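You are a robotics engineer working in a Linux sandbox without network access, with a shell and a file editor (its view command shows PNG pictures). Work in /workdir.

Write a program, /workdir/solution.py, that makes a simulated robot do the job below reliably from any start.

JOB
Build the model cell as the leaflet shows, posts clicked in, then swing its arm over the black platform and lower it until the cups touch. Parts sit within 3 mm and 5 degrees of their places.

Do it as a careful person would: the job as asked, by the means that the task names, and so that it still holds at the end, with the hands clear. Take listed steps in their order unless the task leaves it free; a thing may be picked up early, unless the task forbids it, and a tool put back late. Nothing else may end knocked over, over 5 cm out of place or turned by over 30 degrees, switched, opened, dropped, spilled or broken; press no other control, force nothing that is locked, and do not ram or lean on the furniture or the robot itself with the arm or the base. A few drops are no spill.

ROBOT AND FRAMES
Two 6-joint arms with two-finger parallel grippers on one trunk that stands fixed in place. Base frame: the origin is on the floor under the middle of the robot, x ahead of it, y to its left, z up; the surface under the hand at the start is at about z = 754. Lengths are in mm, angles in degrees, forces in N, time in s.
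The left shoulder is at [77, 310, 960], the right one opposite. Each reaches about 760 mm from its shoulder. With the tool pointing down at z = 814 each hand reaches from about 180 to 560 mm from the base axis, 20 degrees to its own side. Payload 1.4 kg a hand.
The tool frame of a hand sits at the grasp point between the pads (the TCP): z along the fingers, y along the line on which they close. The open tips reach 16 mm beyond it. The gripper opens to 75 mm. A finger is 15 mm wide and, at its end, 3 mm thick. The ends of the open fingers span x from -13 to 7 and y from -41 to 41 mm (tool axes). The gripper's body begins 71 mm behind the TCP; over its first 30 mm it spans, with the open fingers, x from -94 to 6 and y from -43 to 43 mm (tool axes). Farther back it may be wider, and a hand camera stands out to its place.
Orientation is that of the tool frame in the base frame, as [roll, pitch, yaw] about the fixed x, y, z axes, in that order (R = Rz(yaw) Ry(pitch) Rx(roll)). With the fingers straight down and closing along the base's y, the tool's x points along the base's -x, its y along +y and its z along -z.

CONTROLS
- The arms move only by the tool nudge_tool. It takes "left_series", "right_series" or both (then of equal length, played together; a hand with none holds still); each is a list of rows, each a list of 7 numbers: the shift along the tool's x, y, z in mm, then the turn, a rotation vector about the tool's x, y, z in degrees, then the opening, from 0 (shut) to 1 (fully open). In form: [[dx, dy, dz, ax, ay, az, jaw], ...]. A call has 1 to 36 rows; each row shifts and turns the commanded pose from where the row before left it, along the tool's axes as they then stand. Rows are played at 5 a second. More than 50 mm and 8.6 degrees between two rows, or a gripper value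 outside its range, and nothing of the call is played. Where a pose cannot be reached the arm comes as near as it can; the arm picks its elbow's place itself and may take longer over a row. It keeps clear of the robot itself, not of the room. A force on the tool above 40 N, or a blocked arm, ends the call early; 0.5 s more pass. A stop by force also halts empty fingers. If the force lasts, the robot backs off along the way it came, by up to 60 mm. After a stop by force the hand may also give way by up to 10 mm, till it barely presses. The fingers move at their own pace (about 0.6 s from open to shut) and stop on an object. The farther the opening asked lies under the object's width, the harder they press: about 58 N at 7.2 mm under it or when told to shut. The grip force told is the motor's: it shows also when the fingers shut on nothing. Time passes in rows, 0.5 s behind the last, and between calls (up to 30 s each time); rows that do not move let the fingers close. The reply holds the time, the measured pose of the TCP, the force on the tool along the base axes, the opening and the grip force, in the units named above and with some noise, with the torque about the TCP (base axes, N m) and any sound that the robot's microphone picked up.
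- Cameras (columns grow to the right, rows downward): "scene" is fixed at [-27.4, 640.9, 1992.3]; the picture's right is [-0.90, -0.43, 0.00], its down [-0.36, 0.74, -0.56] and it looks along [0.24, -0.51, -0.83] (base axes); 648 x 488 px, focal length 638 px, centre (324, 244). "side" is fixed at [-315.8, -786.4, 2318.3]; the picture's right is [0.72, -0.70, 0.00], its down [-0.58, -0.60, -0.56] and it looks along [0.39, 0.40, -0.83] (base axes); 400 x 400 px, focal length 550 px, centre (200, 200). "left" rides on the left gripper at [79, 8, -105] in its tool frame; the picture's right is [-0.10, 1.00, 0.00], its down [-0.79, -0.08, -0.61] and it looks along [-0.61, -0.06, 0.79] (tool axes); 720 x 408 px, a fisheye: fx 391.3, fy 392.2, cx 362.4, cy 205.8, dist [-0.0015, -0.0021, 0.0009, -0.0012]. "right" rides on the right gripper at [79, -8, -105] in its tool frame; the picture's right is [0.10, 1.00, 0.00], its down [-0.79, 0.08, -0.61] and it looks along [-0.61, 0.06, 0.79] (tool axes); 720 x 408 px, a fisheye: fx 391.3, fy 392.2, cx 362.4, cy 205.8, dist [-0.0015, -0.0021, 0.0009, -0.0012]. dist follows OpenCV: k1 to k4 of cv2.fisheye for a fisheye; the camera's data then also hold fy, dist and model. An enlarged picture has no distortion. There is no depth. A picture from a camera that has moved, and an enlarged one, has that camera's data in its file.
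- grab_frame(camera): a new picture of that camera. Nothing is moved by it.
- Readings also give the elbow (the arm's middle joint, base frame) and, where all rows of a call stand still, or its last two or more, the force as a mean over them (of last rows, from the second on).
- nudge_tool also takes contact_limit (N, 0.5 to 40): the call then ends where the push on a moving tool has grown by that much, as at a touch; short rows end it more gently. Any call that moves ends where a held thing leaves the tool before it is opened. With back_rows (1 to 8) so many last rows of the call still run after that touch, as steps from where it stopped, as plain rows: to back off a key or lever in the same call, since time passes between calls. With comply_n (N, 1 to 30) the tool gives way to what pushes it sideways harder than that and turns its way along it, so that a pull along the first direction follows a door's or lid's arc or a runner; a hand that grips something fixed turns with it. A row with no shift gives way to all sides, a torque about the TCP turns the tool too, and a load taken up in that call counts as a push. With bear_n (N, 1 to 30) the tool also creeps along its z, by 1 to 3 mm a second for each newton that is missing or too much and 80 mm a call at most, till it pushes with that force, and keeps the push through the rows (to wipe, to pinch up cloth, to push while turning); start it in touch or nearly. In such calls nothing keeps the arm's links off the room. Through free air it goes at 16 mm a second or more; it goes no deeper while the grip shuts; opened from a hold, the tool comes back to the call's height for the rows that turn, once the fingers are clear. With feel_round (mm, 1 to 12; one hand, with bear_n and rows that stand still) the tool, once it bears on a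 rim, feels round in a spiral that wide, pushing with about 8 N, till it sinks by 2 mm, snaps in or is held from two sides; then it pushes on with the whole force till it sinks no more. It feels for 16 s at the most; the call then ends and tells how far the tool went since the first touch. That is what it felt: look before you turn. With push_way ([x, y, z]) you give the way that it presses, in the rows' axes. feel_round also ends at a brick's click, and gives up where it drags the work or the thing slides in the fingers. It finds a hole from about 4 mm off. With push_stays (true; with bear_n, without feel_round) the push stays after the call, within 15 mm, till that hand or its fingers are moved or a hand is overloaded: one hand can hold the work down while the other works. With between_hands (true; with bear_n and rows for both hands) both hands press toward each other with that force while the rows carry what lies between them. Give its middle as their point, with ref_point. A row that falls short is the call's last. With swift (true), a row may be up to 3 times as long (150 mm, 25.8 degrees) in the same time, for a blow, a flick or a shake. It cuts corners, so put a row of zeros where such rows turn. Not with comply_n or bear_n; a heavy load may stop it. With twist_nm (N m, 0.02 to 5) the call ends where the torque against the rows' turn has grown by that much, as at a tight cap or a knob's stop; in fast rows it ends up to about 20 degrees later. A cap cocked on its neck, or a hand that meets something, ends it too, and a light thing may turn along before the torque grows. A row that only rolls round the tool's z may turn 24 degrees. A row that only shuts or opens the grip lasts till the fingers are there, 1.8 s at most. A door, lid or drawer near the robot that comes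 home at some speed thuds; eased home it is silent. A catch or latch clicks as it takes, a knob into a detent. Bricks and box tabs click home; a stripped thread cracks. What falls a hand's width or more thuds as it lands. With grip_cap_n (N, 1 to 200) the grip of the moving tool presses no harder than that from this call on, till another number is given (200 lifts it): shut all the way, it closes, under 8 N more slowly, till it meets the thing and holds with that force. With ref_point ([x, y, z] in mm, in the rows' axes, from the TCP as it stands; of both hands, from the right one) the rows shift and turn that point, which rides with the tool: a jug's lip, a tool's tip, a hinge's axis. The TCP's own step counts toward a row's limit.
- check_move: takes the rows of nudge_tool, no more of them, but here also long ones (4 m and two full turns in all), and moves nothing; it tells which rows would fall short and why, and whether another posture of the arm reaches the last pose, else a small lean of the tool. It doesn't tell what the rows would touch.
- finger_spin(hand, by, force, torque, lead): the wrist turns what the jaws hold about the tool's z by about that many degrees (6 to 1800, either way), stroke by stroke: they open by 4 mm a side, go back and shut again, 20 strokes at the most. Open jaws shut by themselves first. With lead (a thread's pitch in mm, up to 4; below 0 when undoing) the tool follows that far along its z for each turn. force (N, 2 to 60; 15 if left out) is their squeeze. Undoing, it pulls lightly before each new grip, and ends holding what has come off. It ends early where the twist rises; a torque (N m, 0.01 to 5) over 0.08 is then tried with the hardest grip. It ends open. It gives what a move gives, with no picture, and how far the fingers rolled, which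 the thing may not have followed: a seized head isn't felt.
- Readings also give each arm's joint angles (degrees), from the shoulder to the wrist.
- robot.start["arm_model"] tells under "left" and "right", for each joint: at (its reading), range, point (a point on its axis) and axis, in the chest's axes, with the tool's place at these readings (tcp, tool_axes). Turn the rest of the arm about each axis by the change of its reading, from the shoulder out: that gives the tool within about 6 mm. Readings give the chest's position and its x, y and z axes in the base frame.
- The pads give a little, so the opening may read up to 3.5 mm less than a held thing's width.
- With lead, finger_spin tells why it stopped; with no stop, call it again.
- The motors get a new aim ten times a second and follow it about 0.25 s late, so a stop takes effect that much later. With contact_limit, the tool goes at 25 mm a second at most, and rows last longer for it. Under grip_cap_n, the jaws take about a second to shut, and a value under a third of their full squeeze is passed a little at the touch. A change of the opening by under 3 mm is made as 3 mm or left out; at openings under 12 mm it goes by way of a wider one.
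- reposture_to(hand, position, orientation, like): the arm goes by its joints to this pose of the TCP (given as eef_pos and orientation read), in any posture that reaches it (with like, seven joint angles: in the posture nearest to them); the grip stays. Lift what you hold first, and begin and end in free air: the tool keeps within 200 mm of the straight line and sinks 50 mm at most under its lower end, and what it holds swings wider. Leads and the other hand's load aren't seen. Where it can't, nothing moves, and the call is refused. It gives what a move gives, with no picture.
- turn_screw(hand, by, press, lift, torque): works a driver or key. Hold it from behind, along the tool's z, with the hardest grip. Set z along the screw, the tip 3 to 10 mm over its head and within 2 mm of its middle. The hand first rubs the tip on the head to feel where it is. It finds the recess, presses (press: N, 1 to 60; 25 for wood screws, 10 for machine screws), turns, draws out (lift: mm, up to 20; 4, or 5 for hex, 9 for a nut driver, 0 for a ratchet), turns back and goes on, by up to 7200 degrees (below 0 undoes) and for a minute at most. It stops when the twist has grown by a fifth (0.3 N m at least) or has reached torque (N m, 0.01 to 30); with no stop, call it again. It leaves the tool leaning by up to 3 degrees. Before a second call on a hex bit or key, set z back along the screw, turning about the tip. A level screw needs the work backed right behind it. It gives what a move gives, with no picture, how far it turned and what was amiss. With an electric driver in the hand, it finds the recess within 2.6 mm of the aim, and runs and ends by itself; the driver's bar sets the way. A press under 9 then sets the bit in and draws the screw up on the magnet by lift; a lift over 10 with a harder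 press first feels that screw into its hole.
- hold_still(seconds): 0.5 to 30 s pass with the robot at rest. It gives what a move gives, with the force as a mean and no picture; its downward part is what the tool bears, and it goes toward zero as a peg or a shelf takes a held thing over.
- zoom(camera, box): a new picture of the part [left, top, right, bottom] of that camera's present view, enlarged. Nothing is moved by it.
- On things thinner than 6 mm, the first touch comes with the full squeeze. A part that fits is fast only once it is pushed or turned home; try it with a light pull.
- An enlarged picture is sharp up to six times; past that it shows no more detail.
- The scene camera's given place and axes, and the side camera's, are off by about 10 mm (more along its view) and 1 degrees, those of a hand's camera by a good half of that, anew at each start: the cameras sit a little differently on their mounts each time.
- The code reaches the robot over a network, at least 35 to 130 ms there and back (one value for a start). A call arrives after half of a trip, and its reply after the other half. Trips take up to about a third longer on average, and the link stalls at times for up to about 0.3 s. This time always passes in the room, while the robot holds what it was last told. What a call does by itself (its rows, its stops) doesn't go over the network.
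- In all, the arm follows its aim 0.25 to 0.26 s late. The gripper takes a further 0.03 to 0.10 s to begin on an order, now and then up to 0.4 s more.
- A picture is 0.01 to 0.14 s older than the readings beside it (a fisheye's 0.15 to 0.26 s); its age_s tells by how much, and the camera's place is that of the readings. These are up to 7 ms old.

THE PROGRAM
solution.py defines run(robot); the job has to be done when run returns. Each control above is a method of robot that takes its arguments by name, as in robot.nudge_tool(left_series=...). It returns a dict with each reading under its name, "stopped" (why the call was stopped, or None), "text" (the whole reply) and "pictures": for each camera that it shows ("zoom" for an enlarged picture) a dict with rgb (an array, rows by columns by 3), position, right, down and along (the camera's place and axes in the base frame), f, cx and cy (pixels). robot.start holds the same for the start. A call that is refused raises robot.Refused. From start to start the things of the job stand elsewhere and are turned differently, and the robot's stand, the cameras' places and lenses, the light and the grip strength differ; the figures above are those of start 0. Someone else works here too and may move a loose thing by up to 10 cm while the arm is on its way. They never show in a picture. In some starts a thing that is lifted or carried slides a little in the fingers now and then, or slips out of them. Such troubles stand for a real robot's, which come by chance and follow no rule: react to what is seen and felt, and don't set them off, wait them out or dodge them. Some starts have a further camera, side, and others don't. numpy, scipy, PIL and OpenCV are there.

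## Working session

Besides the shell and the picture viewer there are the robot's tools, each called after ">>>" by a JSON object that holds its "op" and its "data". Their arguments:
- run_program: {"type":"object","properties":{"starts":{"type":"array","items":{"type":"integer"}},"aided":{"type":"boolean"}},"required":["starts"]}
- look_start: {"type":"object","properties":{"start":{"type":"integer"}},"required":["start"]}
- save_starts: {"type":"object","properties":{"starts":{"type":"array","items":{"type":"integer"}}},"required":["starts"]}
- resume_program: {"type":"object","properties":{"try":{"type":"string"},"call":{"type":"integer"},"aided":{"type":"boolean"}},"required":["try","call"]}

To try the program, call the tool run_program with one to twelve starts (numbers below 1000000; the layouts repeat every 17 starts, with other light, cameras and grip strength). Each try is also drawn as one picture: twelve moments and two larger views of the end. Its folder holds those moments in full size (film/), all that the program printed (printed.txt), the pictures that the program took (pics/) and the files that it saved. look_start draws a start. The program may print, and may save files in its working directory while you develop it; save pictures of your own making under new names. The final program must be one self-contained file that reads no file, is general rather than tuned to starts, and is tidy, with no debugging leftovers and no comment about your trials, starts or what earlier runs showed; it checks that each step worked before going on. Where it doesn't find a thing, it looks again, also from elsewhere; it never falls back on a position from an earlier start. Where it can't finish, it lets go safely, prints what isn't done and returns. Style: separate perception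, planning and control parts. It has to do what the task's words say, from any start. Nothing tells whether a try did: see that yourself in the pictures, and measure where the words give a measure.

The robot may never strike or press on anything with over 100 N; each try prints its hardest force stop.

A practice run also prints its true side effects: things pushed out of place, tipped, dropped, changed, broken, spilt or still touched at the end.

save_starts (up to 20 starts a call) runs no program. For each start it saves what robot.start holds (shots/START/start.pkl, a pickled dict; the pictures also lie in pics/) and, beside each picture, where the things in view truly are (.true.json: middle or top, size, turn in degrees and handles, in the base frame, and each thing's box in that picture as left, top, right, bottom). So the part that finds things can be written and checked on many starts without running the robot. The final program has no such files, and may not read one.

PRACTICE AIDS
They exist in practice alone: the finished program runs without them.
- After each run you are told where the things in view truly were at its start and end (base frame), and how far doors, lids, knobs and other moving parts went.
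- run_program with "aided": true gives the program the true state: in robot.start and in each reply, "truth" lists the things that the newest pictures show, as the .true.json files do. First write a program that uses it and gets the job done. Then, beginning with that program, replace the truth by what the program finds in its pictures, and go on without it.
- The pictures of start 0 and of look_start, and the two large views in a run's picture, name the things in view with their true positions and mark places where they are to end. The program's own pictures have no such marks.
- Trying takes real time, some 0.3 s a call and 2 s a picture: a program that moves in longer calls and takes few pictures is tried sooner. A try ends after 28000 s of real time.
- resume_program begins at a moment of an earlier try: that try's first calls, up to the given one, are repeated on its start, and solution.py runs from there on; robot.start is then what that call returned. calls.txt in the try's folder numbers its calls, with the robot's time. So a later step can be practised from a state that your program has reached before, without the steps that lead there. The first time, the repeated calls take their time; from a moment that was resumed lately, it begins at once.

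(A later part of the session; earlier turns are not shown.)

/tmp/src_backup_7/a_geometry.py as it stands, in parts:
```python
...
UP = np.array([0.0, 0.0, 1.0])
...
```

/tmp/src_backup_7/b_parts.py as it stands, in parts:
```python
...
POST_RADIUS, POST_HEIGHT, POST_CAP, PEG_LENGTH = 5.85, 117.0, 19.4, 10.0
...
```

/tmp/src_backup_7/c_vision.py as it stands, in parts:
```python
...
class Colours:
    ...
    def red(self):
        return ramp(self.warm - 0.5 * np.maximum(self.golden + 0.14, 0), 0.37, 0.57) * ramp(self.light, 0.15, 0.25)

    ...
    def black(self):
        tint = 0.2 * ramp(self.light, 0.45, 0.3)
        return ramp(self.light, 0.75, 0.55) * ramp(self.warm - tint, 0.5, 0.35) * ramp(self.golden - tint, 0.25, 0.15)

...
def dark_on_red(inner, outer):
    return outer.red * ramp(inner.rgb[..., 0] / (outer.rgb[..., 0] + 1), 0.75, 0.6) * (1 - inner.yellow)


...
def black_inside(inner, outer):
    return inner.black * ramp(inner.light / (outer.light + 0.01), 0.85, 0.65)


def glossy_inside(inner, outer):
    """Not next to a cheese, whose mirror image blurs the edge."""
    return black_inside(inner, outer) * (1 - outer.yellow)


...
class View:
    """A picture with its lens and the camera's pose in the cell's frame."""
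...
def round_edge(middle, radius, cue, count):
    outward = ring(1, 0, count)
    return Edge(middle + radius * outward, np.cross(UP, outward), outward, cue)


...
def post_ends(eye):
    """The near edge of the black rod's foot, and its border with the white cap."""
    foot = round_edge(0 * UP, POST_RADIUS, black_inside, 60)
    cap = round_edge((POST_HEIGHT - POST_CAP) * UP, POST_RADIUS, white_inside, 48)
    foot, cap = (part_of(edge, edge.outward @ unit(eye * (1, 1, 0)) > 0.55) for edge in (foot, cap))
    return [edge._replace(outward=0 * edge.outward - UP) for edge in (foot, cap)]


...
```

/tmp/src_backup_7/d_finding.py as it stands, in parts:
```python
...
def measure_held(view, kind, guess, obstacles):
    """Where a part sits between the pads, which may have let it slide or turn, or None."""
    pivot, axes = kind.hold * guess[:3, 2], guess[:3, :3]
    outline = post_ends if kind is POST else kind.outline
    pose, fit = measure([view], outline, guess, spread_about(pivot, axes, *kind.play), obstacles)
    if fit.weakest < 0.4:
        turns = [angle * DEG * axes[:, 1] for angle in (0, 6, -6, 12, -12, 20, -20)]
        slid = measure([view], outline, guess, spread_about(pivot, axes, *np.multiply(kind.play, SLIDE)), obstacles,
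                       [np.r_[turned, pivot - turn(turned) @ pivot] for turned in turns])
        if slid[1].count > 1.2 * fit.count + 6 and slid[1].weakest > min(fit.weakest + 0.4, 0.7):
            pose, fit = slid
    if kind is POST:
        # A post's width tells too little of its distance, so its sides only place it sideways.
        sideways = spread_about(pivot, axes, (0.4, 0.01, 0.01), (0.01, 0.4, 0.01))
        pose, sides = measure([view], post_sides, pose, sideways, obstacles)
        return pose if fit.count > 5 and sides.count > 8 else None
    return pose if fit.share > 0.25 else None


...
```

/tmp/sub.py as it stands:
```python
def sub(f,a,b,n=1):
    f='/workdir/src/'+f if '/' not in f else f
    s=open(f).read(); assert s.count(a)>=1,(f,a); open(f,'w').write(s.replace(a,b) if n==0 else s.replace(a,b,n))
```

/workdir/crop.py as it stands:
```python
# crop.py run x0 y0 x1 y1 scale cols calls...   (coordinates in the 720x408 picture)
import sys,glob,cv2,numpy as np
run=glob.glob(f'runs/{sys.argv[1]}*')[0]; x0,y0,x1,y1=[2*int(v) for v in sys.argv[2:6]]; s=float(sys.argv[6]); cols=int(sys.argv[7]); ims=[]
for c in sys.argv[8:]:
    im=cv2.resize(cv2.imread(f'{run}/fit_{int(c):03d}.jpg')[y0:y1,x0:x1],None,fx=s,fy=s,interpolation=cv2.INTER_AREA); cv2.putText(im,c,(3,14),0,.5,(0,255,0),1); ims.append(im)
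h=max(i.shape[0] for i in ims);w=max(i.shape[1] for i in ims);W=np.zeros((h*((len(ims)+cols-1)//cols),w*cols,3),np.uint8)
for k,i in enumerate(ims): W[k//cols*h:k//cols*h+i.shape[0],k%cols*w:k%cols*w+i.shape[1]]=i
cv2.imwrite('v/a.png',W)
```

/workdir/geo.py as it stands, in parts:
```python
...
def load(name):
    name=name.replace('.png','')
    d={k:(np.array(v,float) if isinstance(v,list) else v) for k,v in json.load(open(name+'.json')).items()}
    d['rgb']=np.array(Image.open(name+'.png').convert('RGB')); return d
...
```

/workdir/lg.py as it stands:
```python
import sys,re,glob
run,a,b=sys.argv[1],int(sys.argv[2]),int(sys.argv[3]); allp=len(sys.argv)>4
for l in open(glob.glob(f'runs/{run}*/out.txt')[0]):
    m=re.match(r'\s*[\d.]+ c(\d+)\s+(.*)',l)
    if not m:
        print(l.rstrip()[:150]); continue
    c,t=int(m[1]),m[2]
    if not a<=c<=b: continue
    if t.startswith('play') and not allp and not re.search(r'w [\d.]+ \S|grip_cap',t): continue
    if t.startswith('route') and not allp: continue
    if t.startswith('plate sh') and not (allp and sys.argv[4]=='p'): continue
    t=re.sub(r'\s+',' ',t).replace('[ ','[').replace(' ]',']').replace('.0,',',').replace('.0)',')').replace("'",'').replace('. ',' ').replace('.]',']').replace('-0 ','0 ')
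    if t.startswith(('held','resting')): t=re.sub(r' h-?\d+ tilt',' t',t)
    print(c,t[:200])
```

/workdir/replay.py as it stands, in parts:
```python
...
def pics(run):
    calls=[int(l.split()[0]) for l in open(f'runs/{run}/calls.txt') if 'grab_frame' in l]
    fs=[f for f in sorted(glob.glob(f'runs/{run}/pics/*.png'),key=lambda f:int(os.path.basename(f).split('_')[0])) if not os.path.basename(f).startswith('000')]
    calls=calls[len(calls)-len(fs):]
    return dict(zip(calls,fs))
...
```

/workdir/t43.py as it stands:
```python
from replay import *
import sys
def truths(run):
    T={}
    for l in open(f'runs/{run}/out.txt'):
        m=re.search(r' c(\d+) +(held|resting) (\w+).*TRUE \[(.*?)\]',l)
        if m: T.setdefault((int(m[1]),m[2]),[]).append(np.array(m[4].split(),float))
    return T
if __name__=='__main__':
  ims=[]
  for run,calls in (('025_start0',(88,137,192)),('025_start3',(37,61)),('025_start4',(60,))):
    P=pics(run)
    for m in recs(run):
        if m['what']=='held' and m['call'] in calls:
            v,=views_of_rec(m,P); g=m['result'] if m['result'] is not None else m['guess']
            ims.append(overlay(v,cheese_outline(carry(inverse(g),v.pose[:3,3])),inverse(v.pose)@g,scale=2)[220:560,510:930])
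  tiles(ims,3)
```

View /workdir/v/a.png

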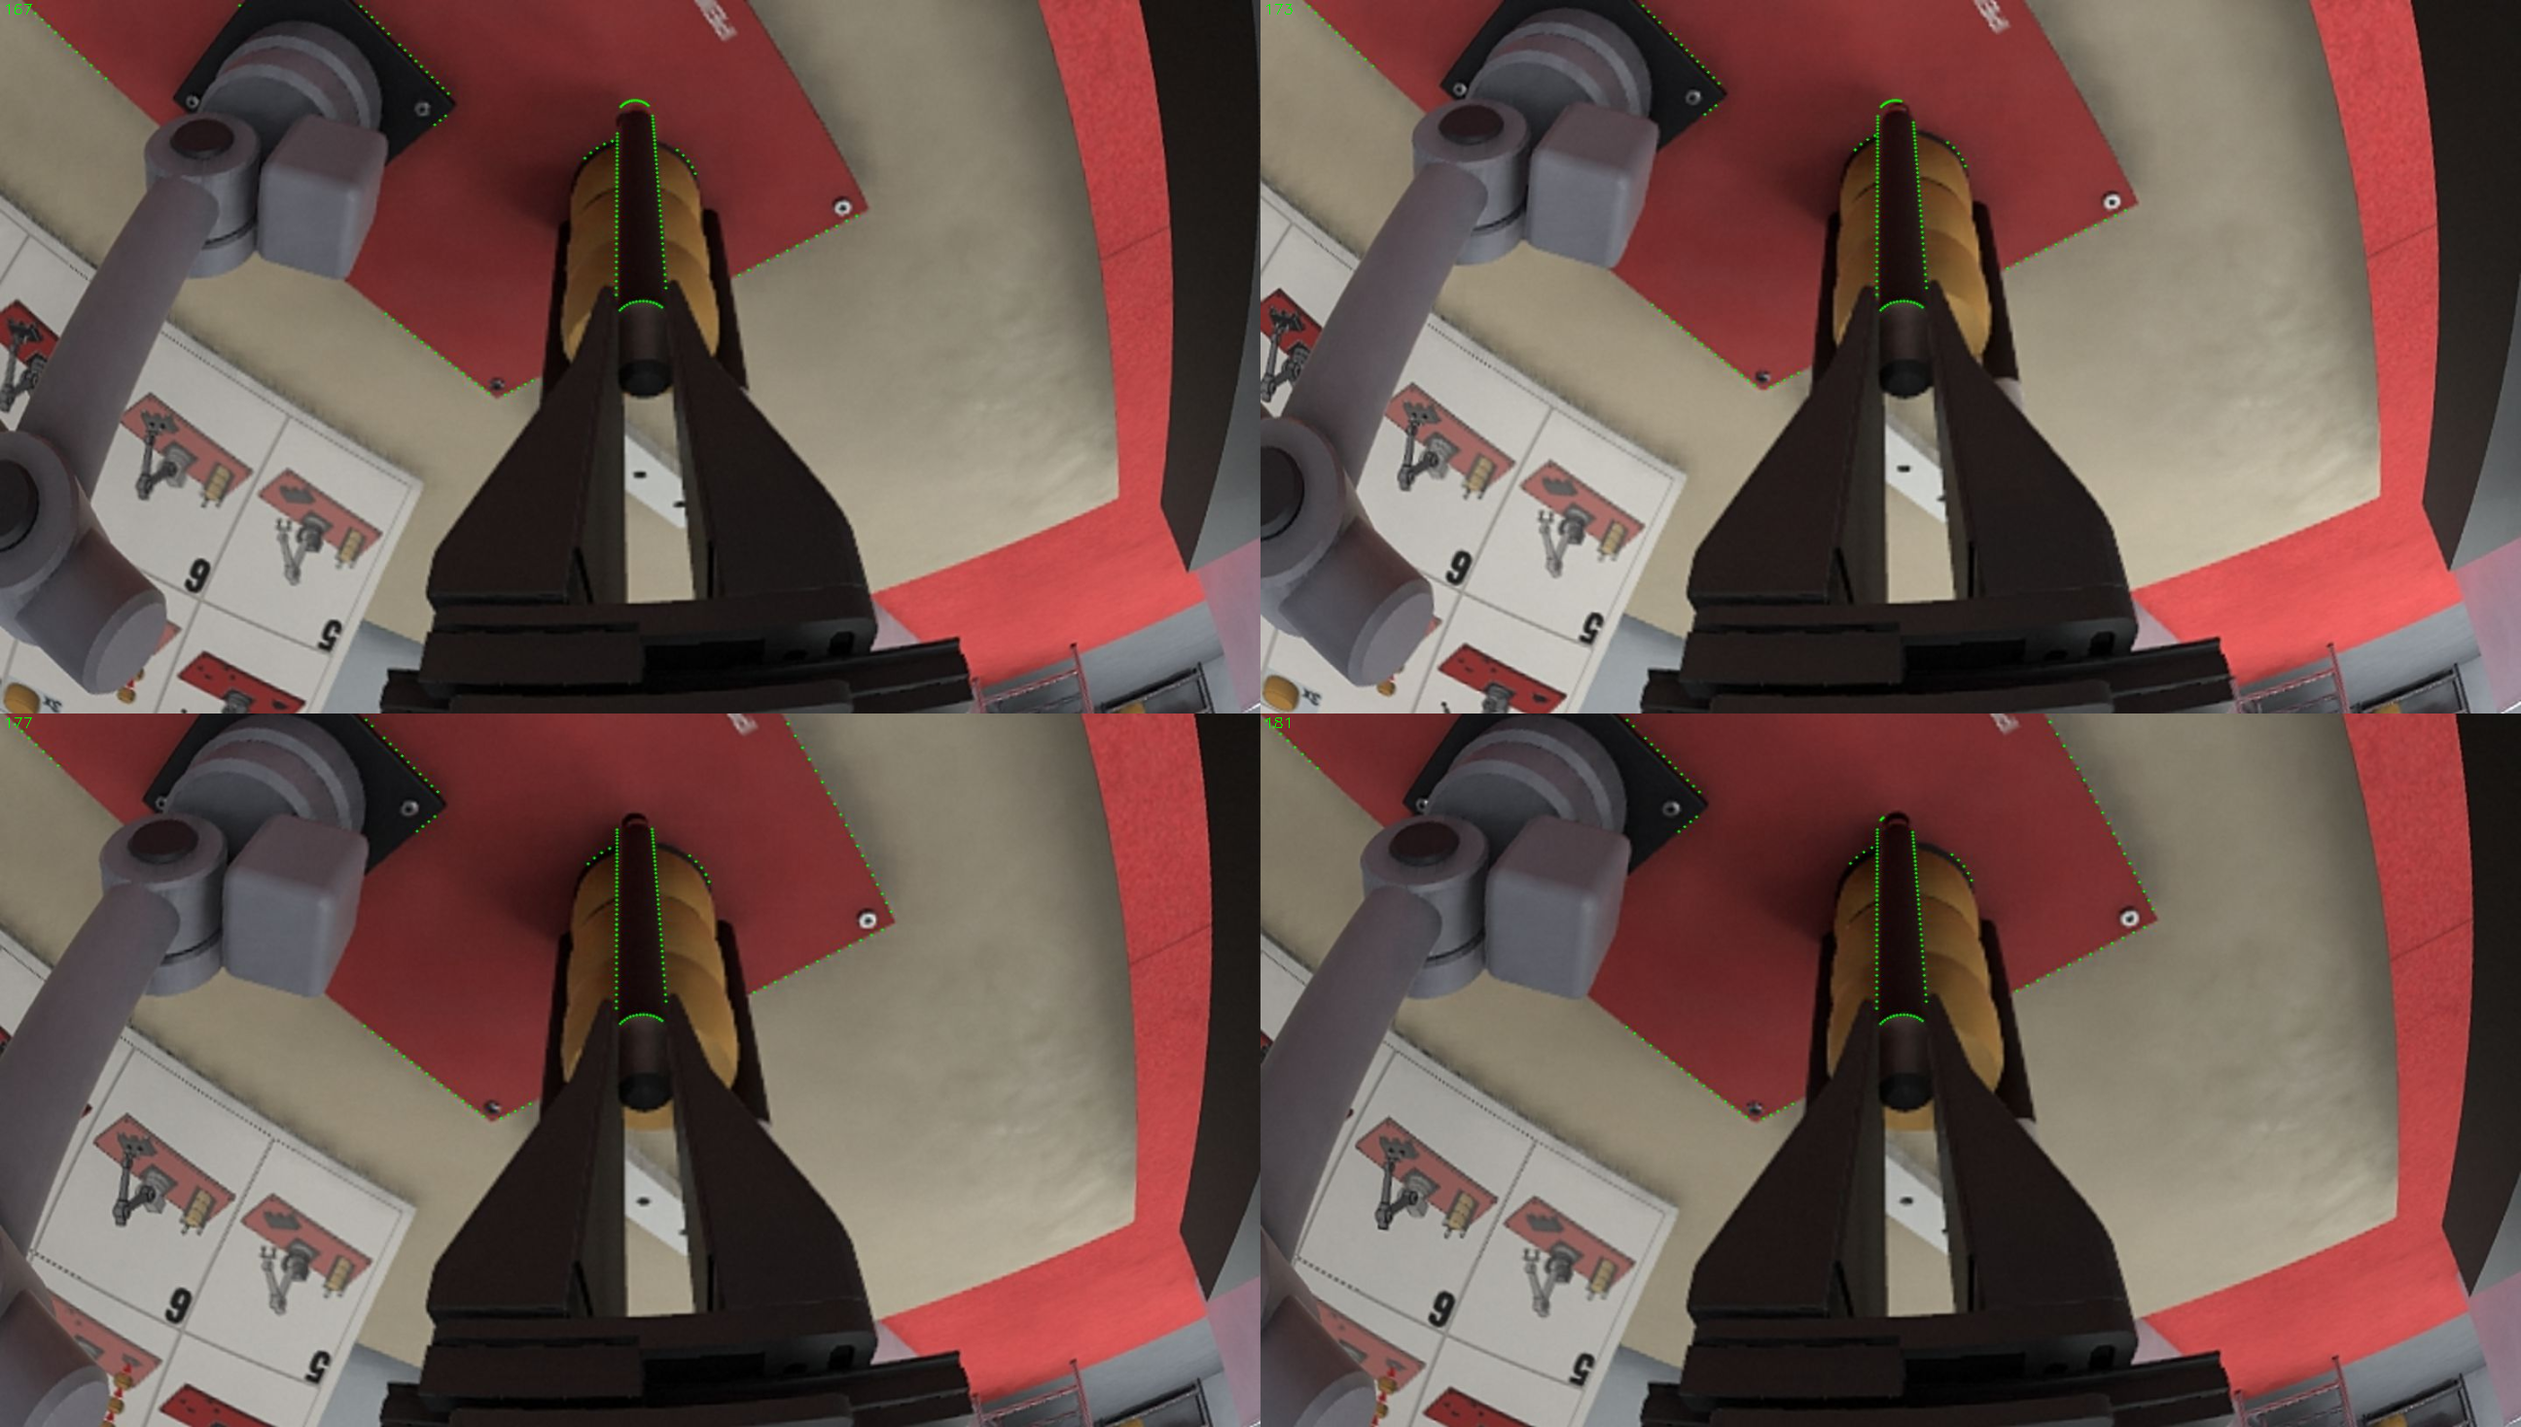

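```bash
cd /workdir && python3 crop.py 035_start43 335 40 385 90 3 4 165 167 170 173 175 177 186 200; cat t52.py; cat replay.py
```

```text
# replays the held-post measurements as chains, against the truth
from t43 import *
import lib
_m=lib.measure; fits=[]
def m2(*a,**k):
    r=_m(*a,**k); fits.append(r[1]); return r
lib.measure=m2
E_=[]
for run in sys.argv[1:]:
  T=truths(run); prev=None; P=pics(run)
  for m in recs(run):
    if m['what']=='resting': prev=None
    if m['what']!='held' or m['kind']!='post': continue
    v,=views_of_rec(m,P); g=m['guess'] if prev is None else v.pose@prev
    fits.clear(); r=measure_held(v,POST,g,obst(m['obstacles']))
    t=T[m['call'],'held'][0]
    if r is None: print(run[-10:],m['call'],'NONE',fits[0][2:]); continue
    prev=inverse(v.pose)@r
    e=carry(r,54*UP)-54*UP-t; fw=unit((g[:3,3]-v.pose[:3,3])*(1,1,0)); e=vec(e@fw,e@np.cross(UP,fw),e[2]); E_.append(e)
    d=step_between(g,r)
    if norm(e[:2])>1.5 or abs(e[2])>2 or len(fits)>2 or norm(d[3:])>2: print(run[-10:],m['call'],'err',e.round(1),'d',d[3:].round(1),'z %.1f'%r[2,3],*['%d/%d/%.2f'%f[2:] for f in fits])
E_=np.array(E_); print(len(E_),np.median(E_,0),np.median(abs(E_-np.median(E_,0)),0)*1.5)
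from lib import *
import os,re
def recs(run): return pickle.load(open(f'runs/{run}/rec.pkl','rb'))
def pics(run):
    calls=[int(l.split()[0]) for l in open(f'runs/{run}/calls.txt') if 'grab_frame' in l]
    fs=[f for f in sorted(glob.glob(f'runs/{run}/pics/*.png'),key=lambda f:int(os.path.basename(f).split('_')[0])) if not os.path.basename(f).startswith('000')]
    calls=calls[len(calls)-len(fs):]
    return dict(zip(calls,fs))
def obst(d):
    o=Obstacles.__new__(Obstacles); vars(o).update(d); return o
def views_of_rec(m,P):
    vs=[]
    for c,pose,h in zip(m['calls'],m['poses'],m['hidden']):
        v=View(load(P[c])); v.pose=pose; v.hidden=np.unpackbits(h)[:v.hidden.size].reshape(v.hidden.shape); vs.append(v)
    return vs
def measures(run,what=('held','resting'),kind=None):
    P=pics(run)
    for m in recs(run):
        if m['what'] in what and kind in (None,m['kind']): yield m,views_of_rec(m,P)
src=open('/workdir/src/z_dev.py').read(); exec(src[src.index('def _alive'):src.index("_wrap(Job, '__init__'")])
class FakeRobot:
    def __init__(s,run): s.P=pics(run); s.queue=[]
    def grab_frame(s,camera): return {'pictures':{camera:load(s.P[s.queue.pop(0)])}}
def job_at(run,call): return _alive(pickle.loads(pickle.load(open(f'runs/{run}/states.pkl','rb'))[call]),FakeRobot(run))
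def show(bench): return [(x.kind.name, *x.place.round().tolist(), round(heading_of(x.pose[:,0]))) for x in bench.things]
```

View /workdir/v/a.png

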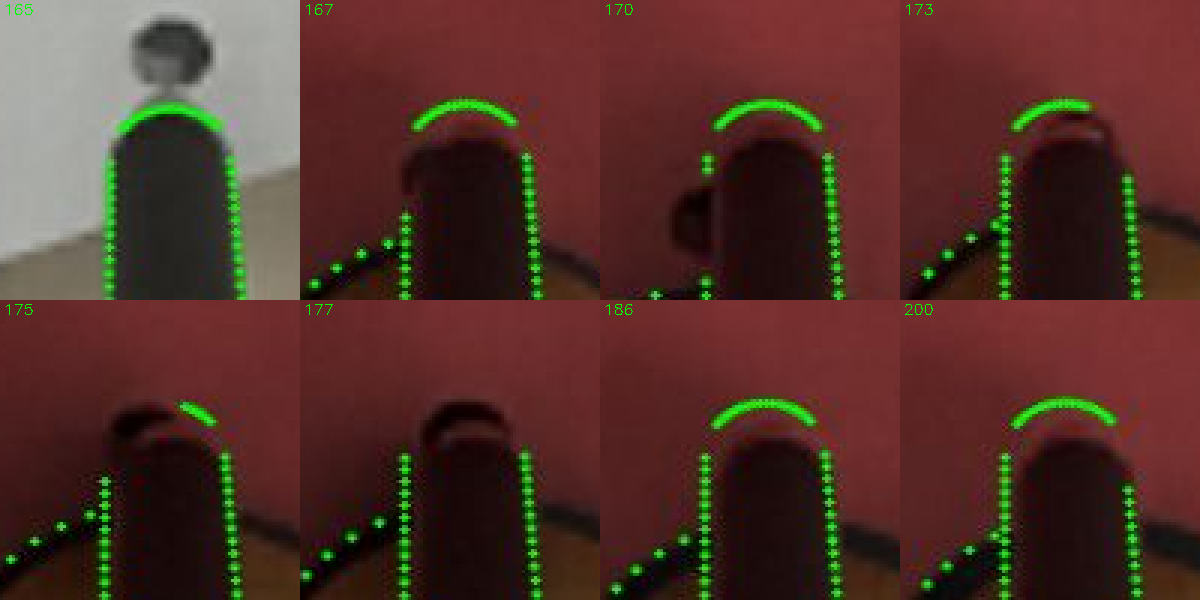

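```bash
cd /workdir && cat t43.py | head -30; python3 - <<'E'
from replay import *
P=pics('035_start43'); v=View(load(P[186]))
c=v.colours
for y in (58,61,64,67,72,80): print(y, v.rgb[y,362].round(), 'black %.2f red %.2f warm %.2f light %.2f'%(c.black[y,362],c.red[y,362],c.warm[y,362],c.light[y,362]))
E
```

```text
from replay import *
import sys
def truths(run):
    T={}
    for l in open(f'runs/{run}/out.txt'):
        m=re.search(r' c(\d+) +(held|resting) (\w+).*TRUE \[(.*?)\]',l)
        if m: T.setdefault((int(m[1]),m[2]),[]).append(np.array(m[4].split(),float))
    return T
if __name__=='__main__':
  ims=[]
  for run,calls in (('025_start0',(88,137,192)),('025_start3',(37,61)),('025_start4',(60,))):
    P=pics(run)
    for m in recs(run):
        if m['what']=='held' and m['call'] in calls:
            v,=views_of_rec(m,P); g=m['result'] if m['result'] is not None else m['guess']
            ims.append(overlay(v,cheese_outline(carry(inverse(g),v.pose[:3,3])),inverse(v.pose)@g,scale=2)[220:560,510:930])
  tiles(ims,3)
58 [103.  43.  42.] black 0.00 red 1.00 warm 0.78 light 0.74
61 [85. 29. 29.] black 0.00 red 1.00 warm 0.93 light 0.61
64 [33.  7.  8.] black 0.00 red 0.87 warm 1.14 light 0.24
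67 [28. 10. 11.] black 0.00 red 0.48 warm 0.74 light 0.20
72 [28. 10. 10.] black 0.00 red 0.53 warm 0.78 light 0.20
80 [26.  9. 10.] black 0.00 red 0.39 warm 0.76 light 0.19
```

```bash
cd /workdir && time python3 t52.py 035_start43 035_start41 035_start35 035_start44 035_start47 2>&1 | cut -c1-140 | awk 'NR<=6 || !/start43/' | tail -40
```

```text
35_start43 101 err [-1.7 -0.2  2. ] d [-0.5  0.7  0.3] z 36.0 30/33/1.00 70/75/1.00
35_start43 167 err [-2.6 -0.6  1. ] d [ 0.3 -0.3 -0.7] z 30.0 15/33/0.10 22/28/0.57 35/70/0.51
35_start43 170 err [-2.6 -0.7  0.3] d [-0.1  0.1 -0. ] z 10.3 15/33/0.10 19/29/0.33 29/67/0.48
35_start43 173 err [-3.1 -0.2  1.3] d [ 0.2 -0.1  0. ] z 31.3 15/29/0.12 19/35/0.24 34/73/0.52
35_start43 175 err [-1.8 -0.7  0.9] d [ 0. -0. -0.] z 14.9 15/22/0.22 15/23/0.20 29/73/0.41
35_start43 177 err [-2.2  0.   0.9] d [ 0. -0.  0.] z 9.9 15/15/1.00 27/75/0.38
35_start41 111 NONE (14, np.int64(15), np.float64(0.9411764705882353))
35_start41 204 err [-0.4 -0.6  0.2] d [ 0.2 -0.2  0.1] z 32.2 14/31/0.11 14/33/0.10 30/69/0.49
35_start41 208 err [-0.5 -0.8 -1. ] d [-0.2  0.2 -0. ] z 9.1 15/33/0.10 19/25/0.50 34/69/0.54
35_start41 211 err [-0.4 -0.6  0.4] d [0.2 0.1 0. ] z 26.4 13/27/0.14 13/18/0.40 30/72/0.45
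35_start41 215 err [ 0.1 -0.5 -0. ] d [0.2 0.  0. ] z 2.0 14/21/0.25 14/15/0.94 26/73/0.40
35_start35 168 err [-0.1 -0.4 -0.1] d [ 1.1 -0.4  0. ] z 29.9 14/34/0.10 16/34/0.19 31/71/0.49
35_start35 172 err [-0.1 -0.8 -0.5] d [ 0.1 -0.   0.1] z 9.5 14/34/0.10 14/34/0.10 27/72/0.42
35_start35 175 err [-0.4 -0.6 -0.1] d [-0.   0.1  0. ] z 25.9 14/34/0.10 17/34/0.24 35/75/0.49
35_start35 177 err [-0.1 -0.3  0. ] d [ 0.1  0.  -0. ] z 15.0 14/27/0.14 14/15/0.94 30/75/0.43
35_start35 181 err [-0.3 -0.1  0.5] d [ 0.1  0.  -0. ] z 9.5 13/22/0.22 14/34/0.14 28/73/0.53
35_start44 105 err [-2.   0.2  2.7] d [-1.2 -0.1  0.8] z 40.7 29/34/1.00 67/75/0.99
35_start44 107 err [-1.5 -0.1  1.5] d [-0.9 -0.6 -0. ] z 31.5 31/31/1.00 55/68/0.99
35_start44 114 err [-1.   0.2  2.1] d [ 0.1 -0.   0. ] z 33.1 31/31/1.00 58/68/1.00
35_start44 120 err [-0.4  0.3  2.1] d [-1.2 -0.7 -0. ] z 11.1 14/16/0.88 50/75/0.94
35_start44 138 err [-0.3 -0.4  2.4] d [-0.9 -0.   1.3] z 39.4 34/34/1.00 68/75/1.00
35_start44 149 err [-0.5 -0.1  2.1] d [-0.1 -0.7  0. ] z 18.1 19/19/1.00 42/70/0.75
35_start44 177 err [-0.4  0.1 -0.2] d [0.2 0.1 0. ] z 9.8 15/34/0.10 18/32/0.26 36/68/0.57
35_start44 180 err [-1.  -0.1  1.2] d [-0.3 -0.6  0. ] z 30.2 19/33/0.30 19/33/0.30 34/73/0.73
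35_start47 112 err [-1.2  0.3  2. ] d [-0.1  0.5  0.8] z 35.0 29/33/1.00 64/71/1.00
35_start47 117 err [-1.5  0.6  0.7] d [-0.2  0.2  0.1] z 10.7 33/34/0.94 39/69/1.00
35_start47 125 err [-1.1  1.1  1.7] d [-1.4 -0.7 -0. ] z 10.7 16/17/0.94 38/74/0.74
35_start47 129 err [-0.8  1.3  1.4] d [0.1 0.1 0. ] z 3.4 14/18/0.40 36/70/0.75
35_start47 147 err [-1.8  0.4  1.8] d [ 0.8 -0.2  0.9] z 35.8 15/24/0.18 24/30/0.94 58/65/0.99
35_start47 149 err [-1.5 -0.7  1.1] d [-0.5 -0.3  0. ] z 31.1 18/19/1.00 37/74/0.64
35_start47 155 err [-1.  -1.2  0.3] d [-0.1 -0.4 -0.1] z 27.3 34/34/1.00 38/70/0.69
35_start47 159 err [-1.6 -0.5  1.4] d [ 0.1 -0.2 -0. ] z 3.4 15/17/0.50 38/73/0.65
35_start47 184 err [-1.1 -1.   0.3] d [-0.5 -0.6  0.1] z 10.3 16/34/0.19 17/34/0.24 31/67/0.55
35_start47 190 err [-0.4 -0.8  1. ] d [ 0.3 -0.2 -0. ] z 17.0 13/19/0.33 16/34/0.24 39/72/0.66
35_start47 194 err [-0.8 -0.4  1.3] d [0.1 0.1 0. ] z 3.3 14/19/0.33 16/34/0.19 34/71/0.55
134 [-0.77 -0.22  0.96] [0.75 0.58 0.59]
real	0m12.197s
user	0m11.914s
sys	0m0.347s
```

```bash
cd /workdir && python3 - <<'E'
from sub import sub
sub('c_vision.py','''def glossy_inside(inner, outer):
    """Not next to a cheese, whose mirror image blurs the edge."""
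    return black_inside(inner, outer) * (1 - outer.yellow)
''','''def glossy_inside(inner, outer):
    """Black that may mirror the red plate; not next to a cheese, whose mirror image blurs the edge."""
    return np.maximum(black_inside(inner, outer), dark_on_red(inner, outer)) * (1 - outer.yellow)
''')
sub('c_vision.py','foot = round_edge(0 * UP, POST_RADIUS, black_inside, 60)','foot = round_edge(0 * UP, POST_RADIUS, glossy_inside, 60)')
E
python3 t52.py 035_start43 035_start41 035_start35 035_start44 035_start47 2>&1 | cut -c1-140 | tail -30;  python3 lg.py 035_start41 100 135 | cut -c1-150
```

```text
35_start43 101 err [-1.7 -0.2  2. ] d [-0.5  0.7  0.3] z 36.0 30/33/1.00 70/75/1.00
35_start43 167 err [-1.  -0.5  0.8] d [ 1.9  2.5 -0.8] z 29.9 28/28/1.00 37/72/0.61
35_start41 111 NONE (14, np.int64(15), np.float64(0.9411764705882353))
35_start44 105 err [-2.   0.2  2.7] d [-1.2 -0.1  0.8] z 40.7 29/34/1.00 67/75/0.99
35_start44 107 err [-1.5 -0.1  1.5] d [-0.9 -0.6 -0. ] z 31.5 31/31/1.00 55/68/0.99
35_start44 111 err [-1.5  0.3  1.1] d [ 0.2 -0.2  0.1] z 11.1 34/34/1.00 50/75/0.99
35_start44 114 err [-1.1  0.2  2.1] d [ 0.  -0.1  0. ] z 33.1 31/31/1.00 58/68/1.00
35_start44 120 err [-0.4  0.3  2.1] d [-1.1 -0.6 -0. ] z 11.1 14/16/0.88 49/75/0.92
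35_start44 138 err [-0.3 -0.4  2.4] d [-0.9 -0.   1.3] z 39.4 34/34/1.00 68/75/1.00
35_start44 149 err [-0.5 -0.1  2.1] d [-0.1 -0.7  0. ] z 18.1 19/19/1.00 44/70/0.76
35_start47 112 err [-1.2  0.3  2. ] d [-0.1  0.5  0.8] z 35.0 29/33/1.00 64/71/1.00
35_start47 117 err [-1.6  0.6  0.7] d [-0.   0.3  0.1] z 10.7 33/34/0.94 40/70/0.99
35_start47 125 err [-1.1  1.1  1.7] d [-1.6 -0.8 -0. ] z 10.7 16/17/0.94 39/74/0.74
35_start47 147 err [-1.8  0.4  1.8] d [ 0.8 -0.2  0.9] z 35.8 15/24/0.18 24/30/0.94 58/65/0.99
35_start47 149 err [-1.5 -0.7  1.1] d [-0.5 -0.3  0. ] z 31.1 18/19/1.00 37/74/0.64
35_start47 155 err [-1.  -1.2  0.3] d [-0.  -0.4 -0.1] z 27.3 34/34/1.00 38/70/0.68
35_start47 159 err [-1.5 -0.5  1.4] d [ 0.2 -0.4 -0. ] z 3.4 16/16/1.00 37/73/0.65
134 [-0.51 -0.21  0.83] [0.57 0.55 0.6 ]
100 held post [-33.1 124.4 10.2] t [1 -0.6] d [0 -0.1 0 0.2 0.1 0.1] 0.93/14 *0.92/23 TRUE [-31 124 10] -15.0
103 held post [-27.2 121.4 26.8] t [0.2 -0.3] d [0.1 -0.1 0 0.2 0.1 -0] 0.93/14 *0.88/42 TRUE [-26 121 26] -15.0
105 held post [-38.5 122.7 14.7] t [0.5 -0.4] d [0 -0.1 0 0.2 -0.1 0] 0.93/14 *0.91/20 TRUE [-37 123 14] -15.0
107 held post [-38 121 9.9] t [-0.7 -0] d [0 -0.1 0 0.2 0.1 -0] 0.93/14 *0.88/14 TRUE [-38 121 10] -15.0
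109 held post [-38.6 119 10] t [-0.5 0.3] d [0 -0.1 0 0.1 0 0] 0.93/14 *0.88/14 TRUE [-39 119 10] -15.0
111 held post False t [0 -0.1] d [0 -0.1 0 0.2 0 0] 0.93/14 0.80/8 TRUE [-41 120 4] -15.0
111 TROUBLE Trouble the post is not in the hand
114 held post [47.5 250 33.1] t [-0.2 -0.8] d [0.5 -0.1 0 0.2 1 -0] *0.93/57 0.93/28 TRUE [47 249 32] -105.0
117 held post [47.5 247.2 20] t [-0.1 -0.1] d [-0.2 -0.1 0 0 -0.4 -0] *0.94/51 0.91/21 TRUE [47 247 19] -105.0
119 held post [46.2 246.7 4.3] t [-0.1 0.1] d [-0.1 0 0 0 -0.2 0] *0.98/42 0.93/14 TRUE [46 246 3] -105.0
126 resting cheese [-74.8 120.8 74.9] t [0 0] d [0 0 0 0.2 0.8 -0.1] *0.98/133 TRUE [-75 121 75] -4.0
126 resting cheese [-74.9 119.6 15.6] t [0 -0] d [0 0 0 0.1 -0.4 0.6] *0.93/108 TRUE [-75 120 15] 13.0
126 resting cheese [-75.4 121 45.2] t [0 -0] d [0 0 0 -0.4 1 0.2] *0.97/29 TRUE [-75 121 45] -73.0
126 resting cheese [-74.8 120.8 74.9] t [0 0] d [0 0 0 0 0 -0] *0.99/135 TRUE [-75 121 75] -4.0
126 stock [(po, 44, 345), (po, 44, 293), (pl, 84, -279), (po, 45, 247)] t0.0
129 stock [(po, 44, 345), (po, 44, 293), (pl, 84, -279), (po, 45, 247)] t0.1
129 plan post [45 247 0] (209, left, 20, -75) t2.2
131 resting post [45.9 247.2 0.3] t [0 -0] d [0 0 0 0.7 0.6 0.1] 0.93/42 *0.93/50 TRUE [45 247 0] -104.0
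131 stock [(po, 44, 345), (po, 44, 293), (pl, 84, -279), (po, 46, 247)] t0.0
133 resting post [45.8 247.1 0.2] t [0 -0] d [0 0 0 -0.1 -0.2 -0] *0.95/57 TRUE [45 247 0] -104.0
```

```bash
cd /workdir && python3 - <<'E'
from sub import sub
sub('d_finding.py','sides.count > 8 else','sides.share > 0.2 else')
E
python3 lg.py 035_start43 229 335 | cut -c1-160 | head -70
```

```text
229 held post [45.4 342.2 26.8] t [-2.2 0.4] d [-0.4 -2 0 3.8 -0.4 -0.1] 1.00/33 *0.99/74 TRUE [44 342 26] -92.0
232 held post [44.7 341.9 17.5] t [-0.7 0.2] d [-0.2 -0.4 0 0.7 -0.3 -0] 1.00/21 *0.99/74 TRUE [44 342 17] -92.0
234 held post [44 342.6 1] t [-0.1 -0.1] d [0 0 0 0 -0.1 -0] 1.00/30 *0.99/72 TRUE [44 342 0] -93.0
242 resting cheese [-73.9 123.1 74.6] t [0 -0] d [0 0 0 1.1 3.1 -0.4] *0.94/157 TRUE [-74 123 75] 2.0
242 resting cheese [-73.8 122.5 15.4] t [0 0] d [0 0 0 1.2 2.5 0.4] *0.98/120 TRUE [-74 123 15] 171.0
242 resting cheese [-73.1 123.7 44.8] t [0 0] d [0 0 0 1.9 3.7 -0.2] *0.96/46 TRUE [-73 123 45] -138.0
242 resting cheese [-74 123 74.6] t [0 -0] d [0 0 0 0 0 -0] *0.96/152 TRUE [-74 123 75] 2.0
242 stock [(pl, -88, -285), (po, 44, 343), (ch, -74, 123), (ch, -73, 124), (ch, -74, 123)] t0.0
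245 stock [(pl, -88, -285), (po, 44, 343), (ch, -74, 123), (ch, -73, 124), (ch, -74, 123)] t0.0
245 plan cheese [-74 123 75] (321, left, 10, -15) t2.7
247 resting cheese [-74.1 122.9 74.7] t [0 -0] d [0 0 0 -0.1 -0.1 0.1] *0.94/68 TRUE [-74 123 75] 2.0
247 stock [(pl, -88, -285), (po, 44, 343), (ch, -74, 123), (ch, -73, 124), (ch, -74, 123)] t0.0
249 resting cheese [-74.2 122.8 74.7] t [0 -0] d [0 0 0 -0.1 -0.1 -0] *1.00/66 TRUE [-74 123 75] 2.0
253 play l 0 {grip_cap_n: 200} p[-79 124 79.5] h-15 l10 err [-3.3 -2.4 -2.6] r0.2 F [1 1 -1] w 49.9
255 held cheese [-74.8 122.2 115.7] t [0.2 -0.3] d [0.1 0 0 0.5 0 0.3] *0.75/94 TRUE [-75 122 116] 2.0
257 held cheese [120.5 357 23.5] t [0 -0.2] d [0.1 0 0 0.2 -0.1 -0.1] *0.93/129 TRUE [120 357 23] -13.0
259 held cheese [121 357.1 9.1] t [0 -0.3] d [0.1 0 0 -0.1 0.1 0.1] *0.89/124 TRUE [121 357 9] -13.0
261 held cheese [122.9 356.4 1] t [-0.3 -0.2] d [0 0 0 -0.2 0.1 0.1] *0.91/126 TRUE [123 356 1] -13.0
264 plan cheese [-73 124 45] (296, right, 10, -15) t4.8
267 resting cheese [-73.3 123.3 44.6] t [0 -0] d [0 0 0 -0.2 -0.4 -0.2] *1.00/59 0.79/26 0.63/27 TRUE [-73 123 45] -138.0
267 stock [(pl, -88, -285), (po, 44, 343), (ch, -74, 123), (ch, -73, 123), (ch, 123, 356)] t0.0
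269 resting cheese [-73.2 123.2 44.4] t [0 -0] d [0 0 0 0.1 -0.1 -0.2] *0.97/59 TRUE [-73 123 45] -138.0
272 play r 0 {grip_cap_n: 200} p[-78 124.4 48.5] h-15 l10 err [0.7 0.6 2.4] r0.4 F [0 0 1] w 49.5
274 held cheese [-75.2 121.3 90.6] t [0.4 0.5] d [-0.2 0.1 0 -0.5 0.2 0.6] *0.70/77 TRUE [-75 121 91] -138.0
274 TROUBLE Trouble no free way for the hand
277 held cheese [-147.1 234 27.2] t [-0.2 0.2] d [0 0 0 0.3 0.3 0] *0.87/121 TRUE [-147 234 28] -64.0
279 held cheese [-148.3 233.5 11.7] t [-0.1 0.4] d [0 -0.1 0 0 0 -0] *0.81/113 TRUE [-149 233 12] -64.0
281 held cheese [-148.5 236.7 0.4] t [-0.1 -0.3] d [0 0 0 0 0.1 -0.1] *0.76/105 TRUE [-149 236 1] -63.0
288 resting cheese False t [0 -0] d [0 0 0 4.7 5.9 0.4] 0.16/32 0.11/19 TRUE [-74 123 15] 171.0
288 resting cheese [-73.9 122.4 15.2] t [1.8 3.4] d [-3.4 1.8 0 1.1 2.4 -29.8] *0.99/68 0.05/9 TRUE [-74 123 15] 171.0
288 resting cheese [-73.8 122.5 14.7] t [0 0] d [0 0 0 1.2 2.5 -0.3] *0.92/240 TRUE [-74 123 15] 171.0
288 resting cheese [-73.8 122.6 14.7] t [0 0] d [0 0 0 0 0 -0] *0.93/232 TRUE [-74 123 15] 171.0
288 stock [(pl, -88, -285), (po, 44, 343), (ch, 123, 356), (ch, -149, 237), (ch, -74, 123)] t0.1
291 stock [(pl, -88, -285), (po, 44, 343), (ch, 123, 356), (ch, -149, 237), (ch, -74, 123)] t0.0
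291 plan cheese [-74 123 15] (188, right, 40, 60) t1.8
293 resting cheese [-73.9 122.6 14.9] t [0 0] d [0 0 0 -0.1 0 0.3] 0.84/117 *0.82/114 0.75/81 TRUE [-74 123 15] 171.0
293 stock [(pl, -88, -285), (po, 44, 343), (ch, 123, 356), (ch, -149, 237), (ch, -74, 123)] t0.0
295 resting cheese [-73.9 122.4 14.9] t [0 0] d [0 0 0 0 -0.2 -0.1] 0.80/110 *0.78/107 TRUE [-74 123 15] 171.0
298 play r 0 {grip_cap_n: 200} p[-77.8 116.5 19.7] h60 l40 err [-1.6 0.4 2.4] r0.4 F [-1 -2 2] w 53.0
299 play r 6 p[-78.5 114.8 68.8] h60 l40 err [-0.7 -1.8 -0.9] r0.5 F [1 -1 1] w 50.3 heard: pop
300 held cheese [-73.4 121.6 64.2] t [-0.7 -0.1] d [0.2 -0.2 0 1 1.4 1] *0.64/88 TRUE [-72 124 63] 174.0
302 held cheese [-76.8 119.8 39.7] t [0.3 -0] d [0.2 0 0 0.2 0.4 0.1] *0.47/65 TRUE [-76 121 39] 174.0
305 held cheese [-73.5 121.9 38.6] t [-0.6 -1.8] d [0.2 0.2 0 -0.1 -0.2 0.4] *0.44/61 TRUE [-73 124 38] 175.0
307 held cheese [-73.4 122.6 37.9] t [-0.8 -1.5] d [-0.1 -0.3 0 0.3 0.7 -0.6] *0.52/72 TRUE [-73 124 37] 175.0
310 held cheese [-74.5 117.8 38.4] t [-0.1 -0.2] d [0.2 -0.1 0 0 0.1 -0.2] *0.49/68 TRUE [-74 119 38] 174.0
313 held cheese [-72.8 123.1 37.7] t [-0.6 -2.5] d [0.1 0 0 0.1 0.2 0.1] *0.49/68 TRUE [-72 124 37] 175.0
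315 held cheese [-73.1 122.9 37.9] t [-0.2 -2.2] d [0.1 0 0 0 -0.2 0.2] *0.41/56 TRUE [-73 124 37] 175.0
318 held cheese [-75.1 119.6 40.6] t [0 -0.4] d [0.2 0 0 0.1 0.1 -0.2] *0.52/72 TRUE [-75 121 40] 174.0
321 held cheese [-72.9 122.7 40.2] t [-0.7 -2.1] d [0.1 0 0 -0.1 -0.2 0.1] *0.50/69 TRUE [-72 124 40] 175.0
323 held cheese [-72.5 123.3 40] t [-0.9 -2.2] d [0.1 -0.1 0 0.1 0.3 -0.2] *0.51/70 TRUE [-72 124 40] 175.0
326 held cheese [-75.1 118.2 39.4] t [0.1 -0.3] d [0.2 0 0 0 0.1 -0.1] *0.59/81 TRUE [-75 119 39] 174.0
329 held cheese [-73.1 123.1 38.6] t [-0.6 -2.7] d [0 -0.1 0 0.1 0.1 -0] *0.52/72 TRUE [-73 124 38] 175.0
331 held cheese [-73.5 123.3 38.4] t [-0.1 -2.2] d [0 -0.2 0 0.2 0.4 -0.2] *0.51/71 TRUE [-73 124 38] 175.0
332 TROUBLE Trouble the cheese does not go into its place
334 play r 40 {contact_limit: 6} p[-83.7 111.8 40.9] h61 l40 err [0 0 0] r0.0 F [-1 -1 -0] w 50.3 stopped in row 10 (right hand): the force on the tool changed 
```

```bash
cd /workdir && python3 lg.py 035_start39 0 60 | grep -v held | cut -c1-170 | head -24; echo ...;  python3 lg.py 035_start39 200 300 | grep -v "held post" | cut -c1-170 | head -50
```

```text
2 stock [(ch, -207, 183), (ch, 153, 407), (ch, -167, 479), (po, 45, 347), (po, 45, 251), (po, 45, 303)] t1.9
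20 model [70.43 34.94] guesses 1 [70 35] t0.7
22 stock [(ch, -165, 476), (ch, -205, 180), (ch, 151, 412), (po, 43, 344), (po, 47, 248), (po, 47, 300), (pl, -125, -320)] t15.4
22 plan cheese [-205 180 1] (327, left, -10, -60) t13.9
24 resting cheese [-205 181.7 1] t [0 -0] d [0 0 0 -0.1 1.9 -0] *0.94/126 0.94/126 0.26/36 TRUE [-205 182 1] 49.0
24 stock [(ch, -165, 476), (ch, -205, 182), (ch, 151, 412), (po, 43, 344), (po, 47, 248), (po, 47, 300), (pl, -125, -320)] t0.1
26 resting cheese [-205.4 182 1.7] t [0 -0] d [0 0 0 -0.4 0.3 0.7] *0.95/131 TRUE [-205 182 1] 49.0
29 play l 0 {grip_cap_n: 200} p[-208.5 186.9 5.6] h-60 l-10 err [0.4 -0.6 1.3] r0.1 F [0 -1 0] w 50.0
41 resting cheese [-74.7 119.9 15.4] t [0 0] d [0 0 0 -0.2 -0.4 0.4] *0.91/126 TRUE [-75 120 15] 169.0
41 plan cheese [-165 476 1] (329, left, 20, 75) t12.1
43 plate None
43 resting cheese [-164.5 477.4 1.2] t [0 0] d [0 0 0 0.4 1.5 0.2] *0.92/129 0.92/129 0.46/64 TRUE [-164 475 1] -147.0
43 stock [(ch, -165, 477), (ch, 151, 412), (po, 43, 344), (po, 47, 248), (po, 47, 300), (pl, -125, -320)] t0.0
45 plate None
45 resting cheese [-164.4 477.6 1.4] t [0 -0] d [0 0 0 0.1 0.2 0.2] *0.93/129 TRUE [-164 475 1] -147.0
48 play l 0 {grip_cap_n: 200} p[-166.2 471.5 4.5] h75 l20 err [1.3 -0.1 0.7] r0.3 F [2 0 1] w 50.0
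50 plate None
60 resting cheese [-75.2 120.1 44.9] t [0 0] d [0 0 0 -0.5 0.8 -0.1] *1.00/93 TRUE [-75 120 45] 109.0
60 plan cheese [151 412 1] (335, left, 20, 0) t6.8
...
201 plate None
201 stock [] t0.2
203 stock [] t0.3
205 plate None
205 stock [] t0.5
207 stock [] t0.3
209 stock [] t0.7
211 stock [] t0.2
213 stock [] t1.0
216 plate None
216 stock [] t0.5
218 plate None
218 stock [] t0.5
220 stock [] t0.2
222 stock [] t0.3
224 stock [] t0.3
226 stock [] t0.3
228 stock [] t0.3
230 stock [] t0.3
233 plate None
233 stock [] t0.2
235 plate None
235 stock [] t0.4
237 plate None
237 stock [] t0.2
239 plate None
239 stock [] t0.6
241 stock [] t0.5
243 stock [] t0.6
245 stock [] t0.9
247 stock [(pl, -209, -281)] t0.6
247 plan platform [-209 -281 -5] (264, right, -10, -30) t0.3
250 resting platform [-210 -286.8 -5.3] t [0 -0] d [0 0 6 -1.2 -5.9 -0.3] *0.91/236 0.90/235 TRUE [-210 -286 -5] -114.0
250 stock [(pl, -210, -287)] t0.0
252 resting platform [-210.1 -286.8 -5.2] t [0 -0] d [0 0 0 -0.1 -0.1 0.1] 0.86/222 *0.84/217 TRUE [-210 -286 -5] -114.0
255 play r 0 {grip_cap_n: 200} p[-213.4 -284.9 4.2] h-24 l-10 err [1.1 0.1 -0.5] r0.1 F [0 -1 0] w 53.4
257 held platform [-209.6 -286.6 42.1] t [0.1 0.1] d [-0.2 -0.2 0.2 0.6 -0.3 0] *0.84/130 TRUE [-210 -286 42] -114.0
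259 held platform [-89.7 -119.2 36.9] t [-0.6 0.2] d [0 0 0 0 0 0.1] *0.93/144 TRUE [-90 -119 38] -128.0
261 held platform [-90.2 -119 24.1] t [-0.2 0.2] d [0.1 0.1 0 0 -0.1 0.1] *0.75/117 TRUE [-91 -119 25] -128.0
263 held platform [-93.8 -116.6 9.3] t [-0.9 1.2] d [-1.1 -1 -0.4 -1.7 1 1.1] *0.68/103 TRUE [-92 -117 9] -128.0
268 resting platform [-93.8 -116.8 10.2] t [0 0] d [0 0 -0.1 -1.7 1.6 1.2] *0.70/158 0.68/200 TRUE [-92 -117 9] -128.0
268 plan platform [-94 -117 10] (349, right, 10, -38) t0.3
270 resting platform [-92.5 -117.3 8.6] t [0 0] d [0 0 180 1.3 -0.5 -1.6] *0.79/184 0.78/185 0.78/182 TRUE [-92 -117 9] -128.0
270 stock [(pl, -93, -117)] t0.0
272 resting platform [-92.1 -117.7 8.1] t [0 -0] d [0 0 0 0.5 -0.4 -0.5] 0.83/187 *0.83/186 TRUE [-92 -117 9] -128.0
278 play r 0 {grip_cap_n: 200} p[-96.1 -115.9 18.3] h-38 l10 err [0.8 0.1 -2.1] r0.1 F [0 0 1] w 53.4
280 held platform [-95.1 -119.3 54.4] t [0.6 0.3] d [-0.1 0 -0.1 1 -0.8 0.8] *0.99/162 TRUE [-95 -119 55] -128.0
282 held platform [-92.5 -118.5 38.9] t [0 0] d [0 0 0 0 0 0] *0.99/161 TRUE [-93 -118 40] -128.0
284 held platform [-90.8 -118 23.8] t [0.1 0.2] d [-0.1 0 0 0 0 -0] *0.99/162 TRUE [-91 -118 25] -128.0
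286 held platform [-91.6 -118.4 8.1] t [0.1 0.1] d [0 0.1 0 0 0 -0] *0.88/143 TRUE [-92 -118 9] -128.0
```

```bash
cd /workdir && python3 lg.py 035_start39 190 200 | cut -c1-170; python3 - <<'E'
from replay import *
P=pics('035_start39'); cs=[c for c in sorted(P) if 192<c<248]; print([(c,P[c].split('_')[-1][0]) for c in cs])
ims=[]
for c in cs:
    p=P[c]; im=cv2.imread(p)
    if 'right' in p or 'scene' in p or 'side' in p:
        im=cv2.resize(im,(480,272)); cv2.putText(im,str(c),(3,14),0,.5,(0,255,0),1); ims.append(im)
while len(ims)%3: ims.append(0*ims[0])
cv2.imwrite('v/a.png',np.vstack([np.hstack(ims[k:k+3]) for k in range(0,len(ims),3)]))
E
```

```text
191 resting platform False t [0 0] d [0 0 0.3 -10.2 4.6 0.1] 0.16/37 0.11/19 TRUE [-210 -286 -5] -114.0
192 plan platform [-125 -324 -6] (345, right, 10, -24) t0.3
194 resting platform False t [0 0] d [0 0 0.3 -7.2 3.3 0.2] 0.11/24 0.08/15 TRUE [-210 -286 -5] -114.0
194 stock [] t0.3
196 stock [] t0.5
199 plate None
199 stock [] t0.2
[(194, 'r'), (195, 's'), (196, 's'), (199, 'l'), (201, 'l'), (203, 'l'), (205, 'l'), (207, 'l'), (209, 'l'), (211, 'l'), (213, 'l'), (216, 'r'), (218, 'r'), (220, 'r'), (222, 'r'), (224, 'r'), (226, 'r'), (228, 'r'), (230, 'r'), (233, 'l'), (235, 'l'), (237, 'l'), (239, 'l'), (241, 'l'), (243, 'l'), (245, 'l'), (247, 'l')]
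```

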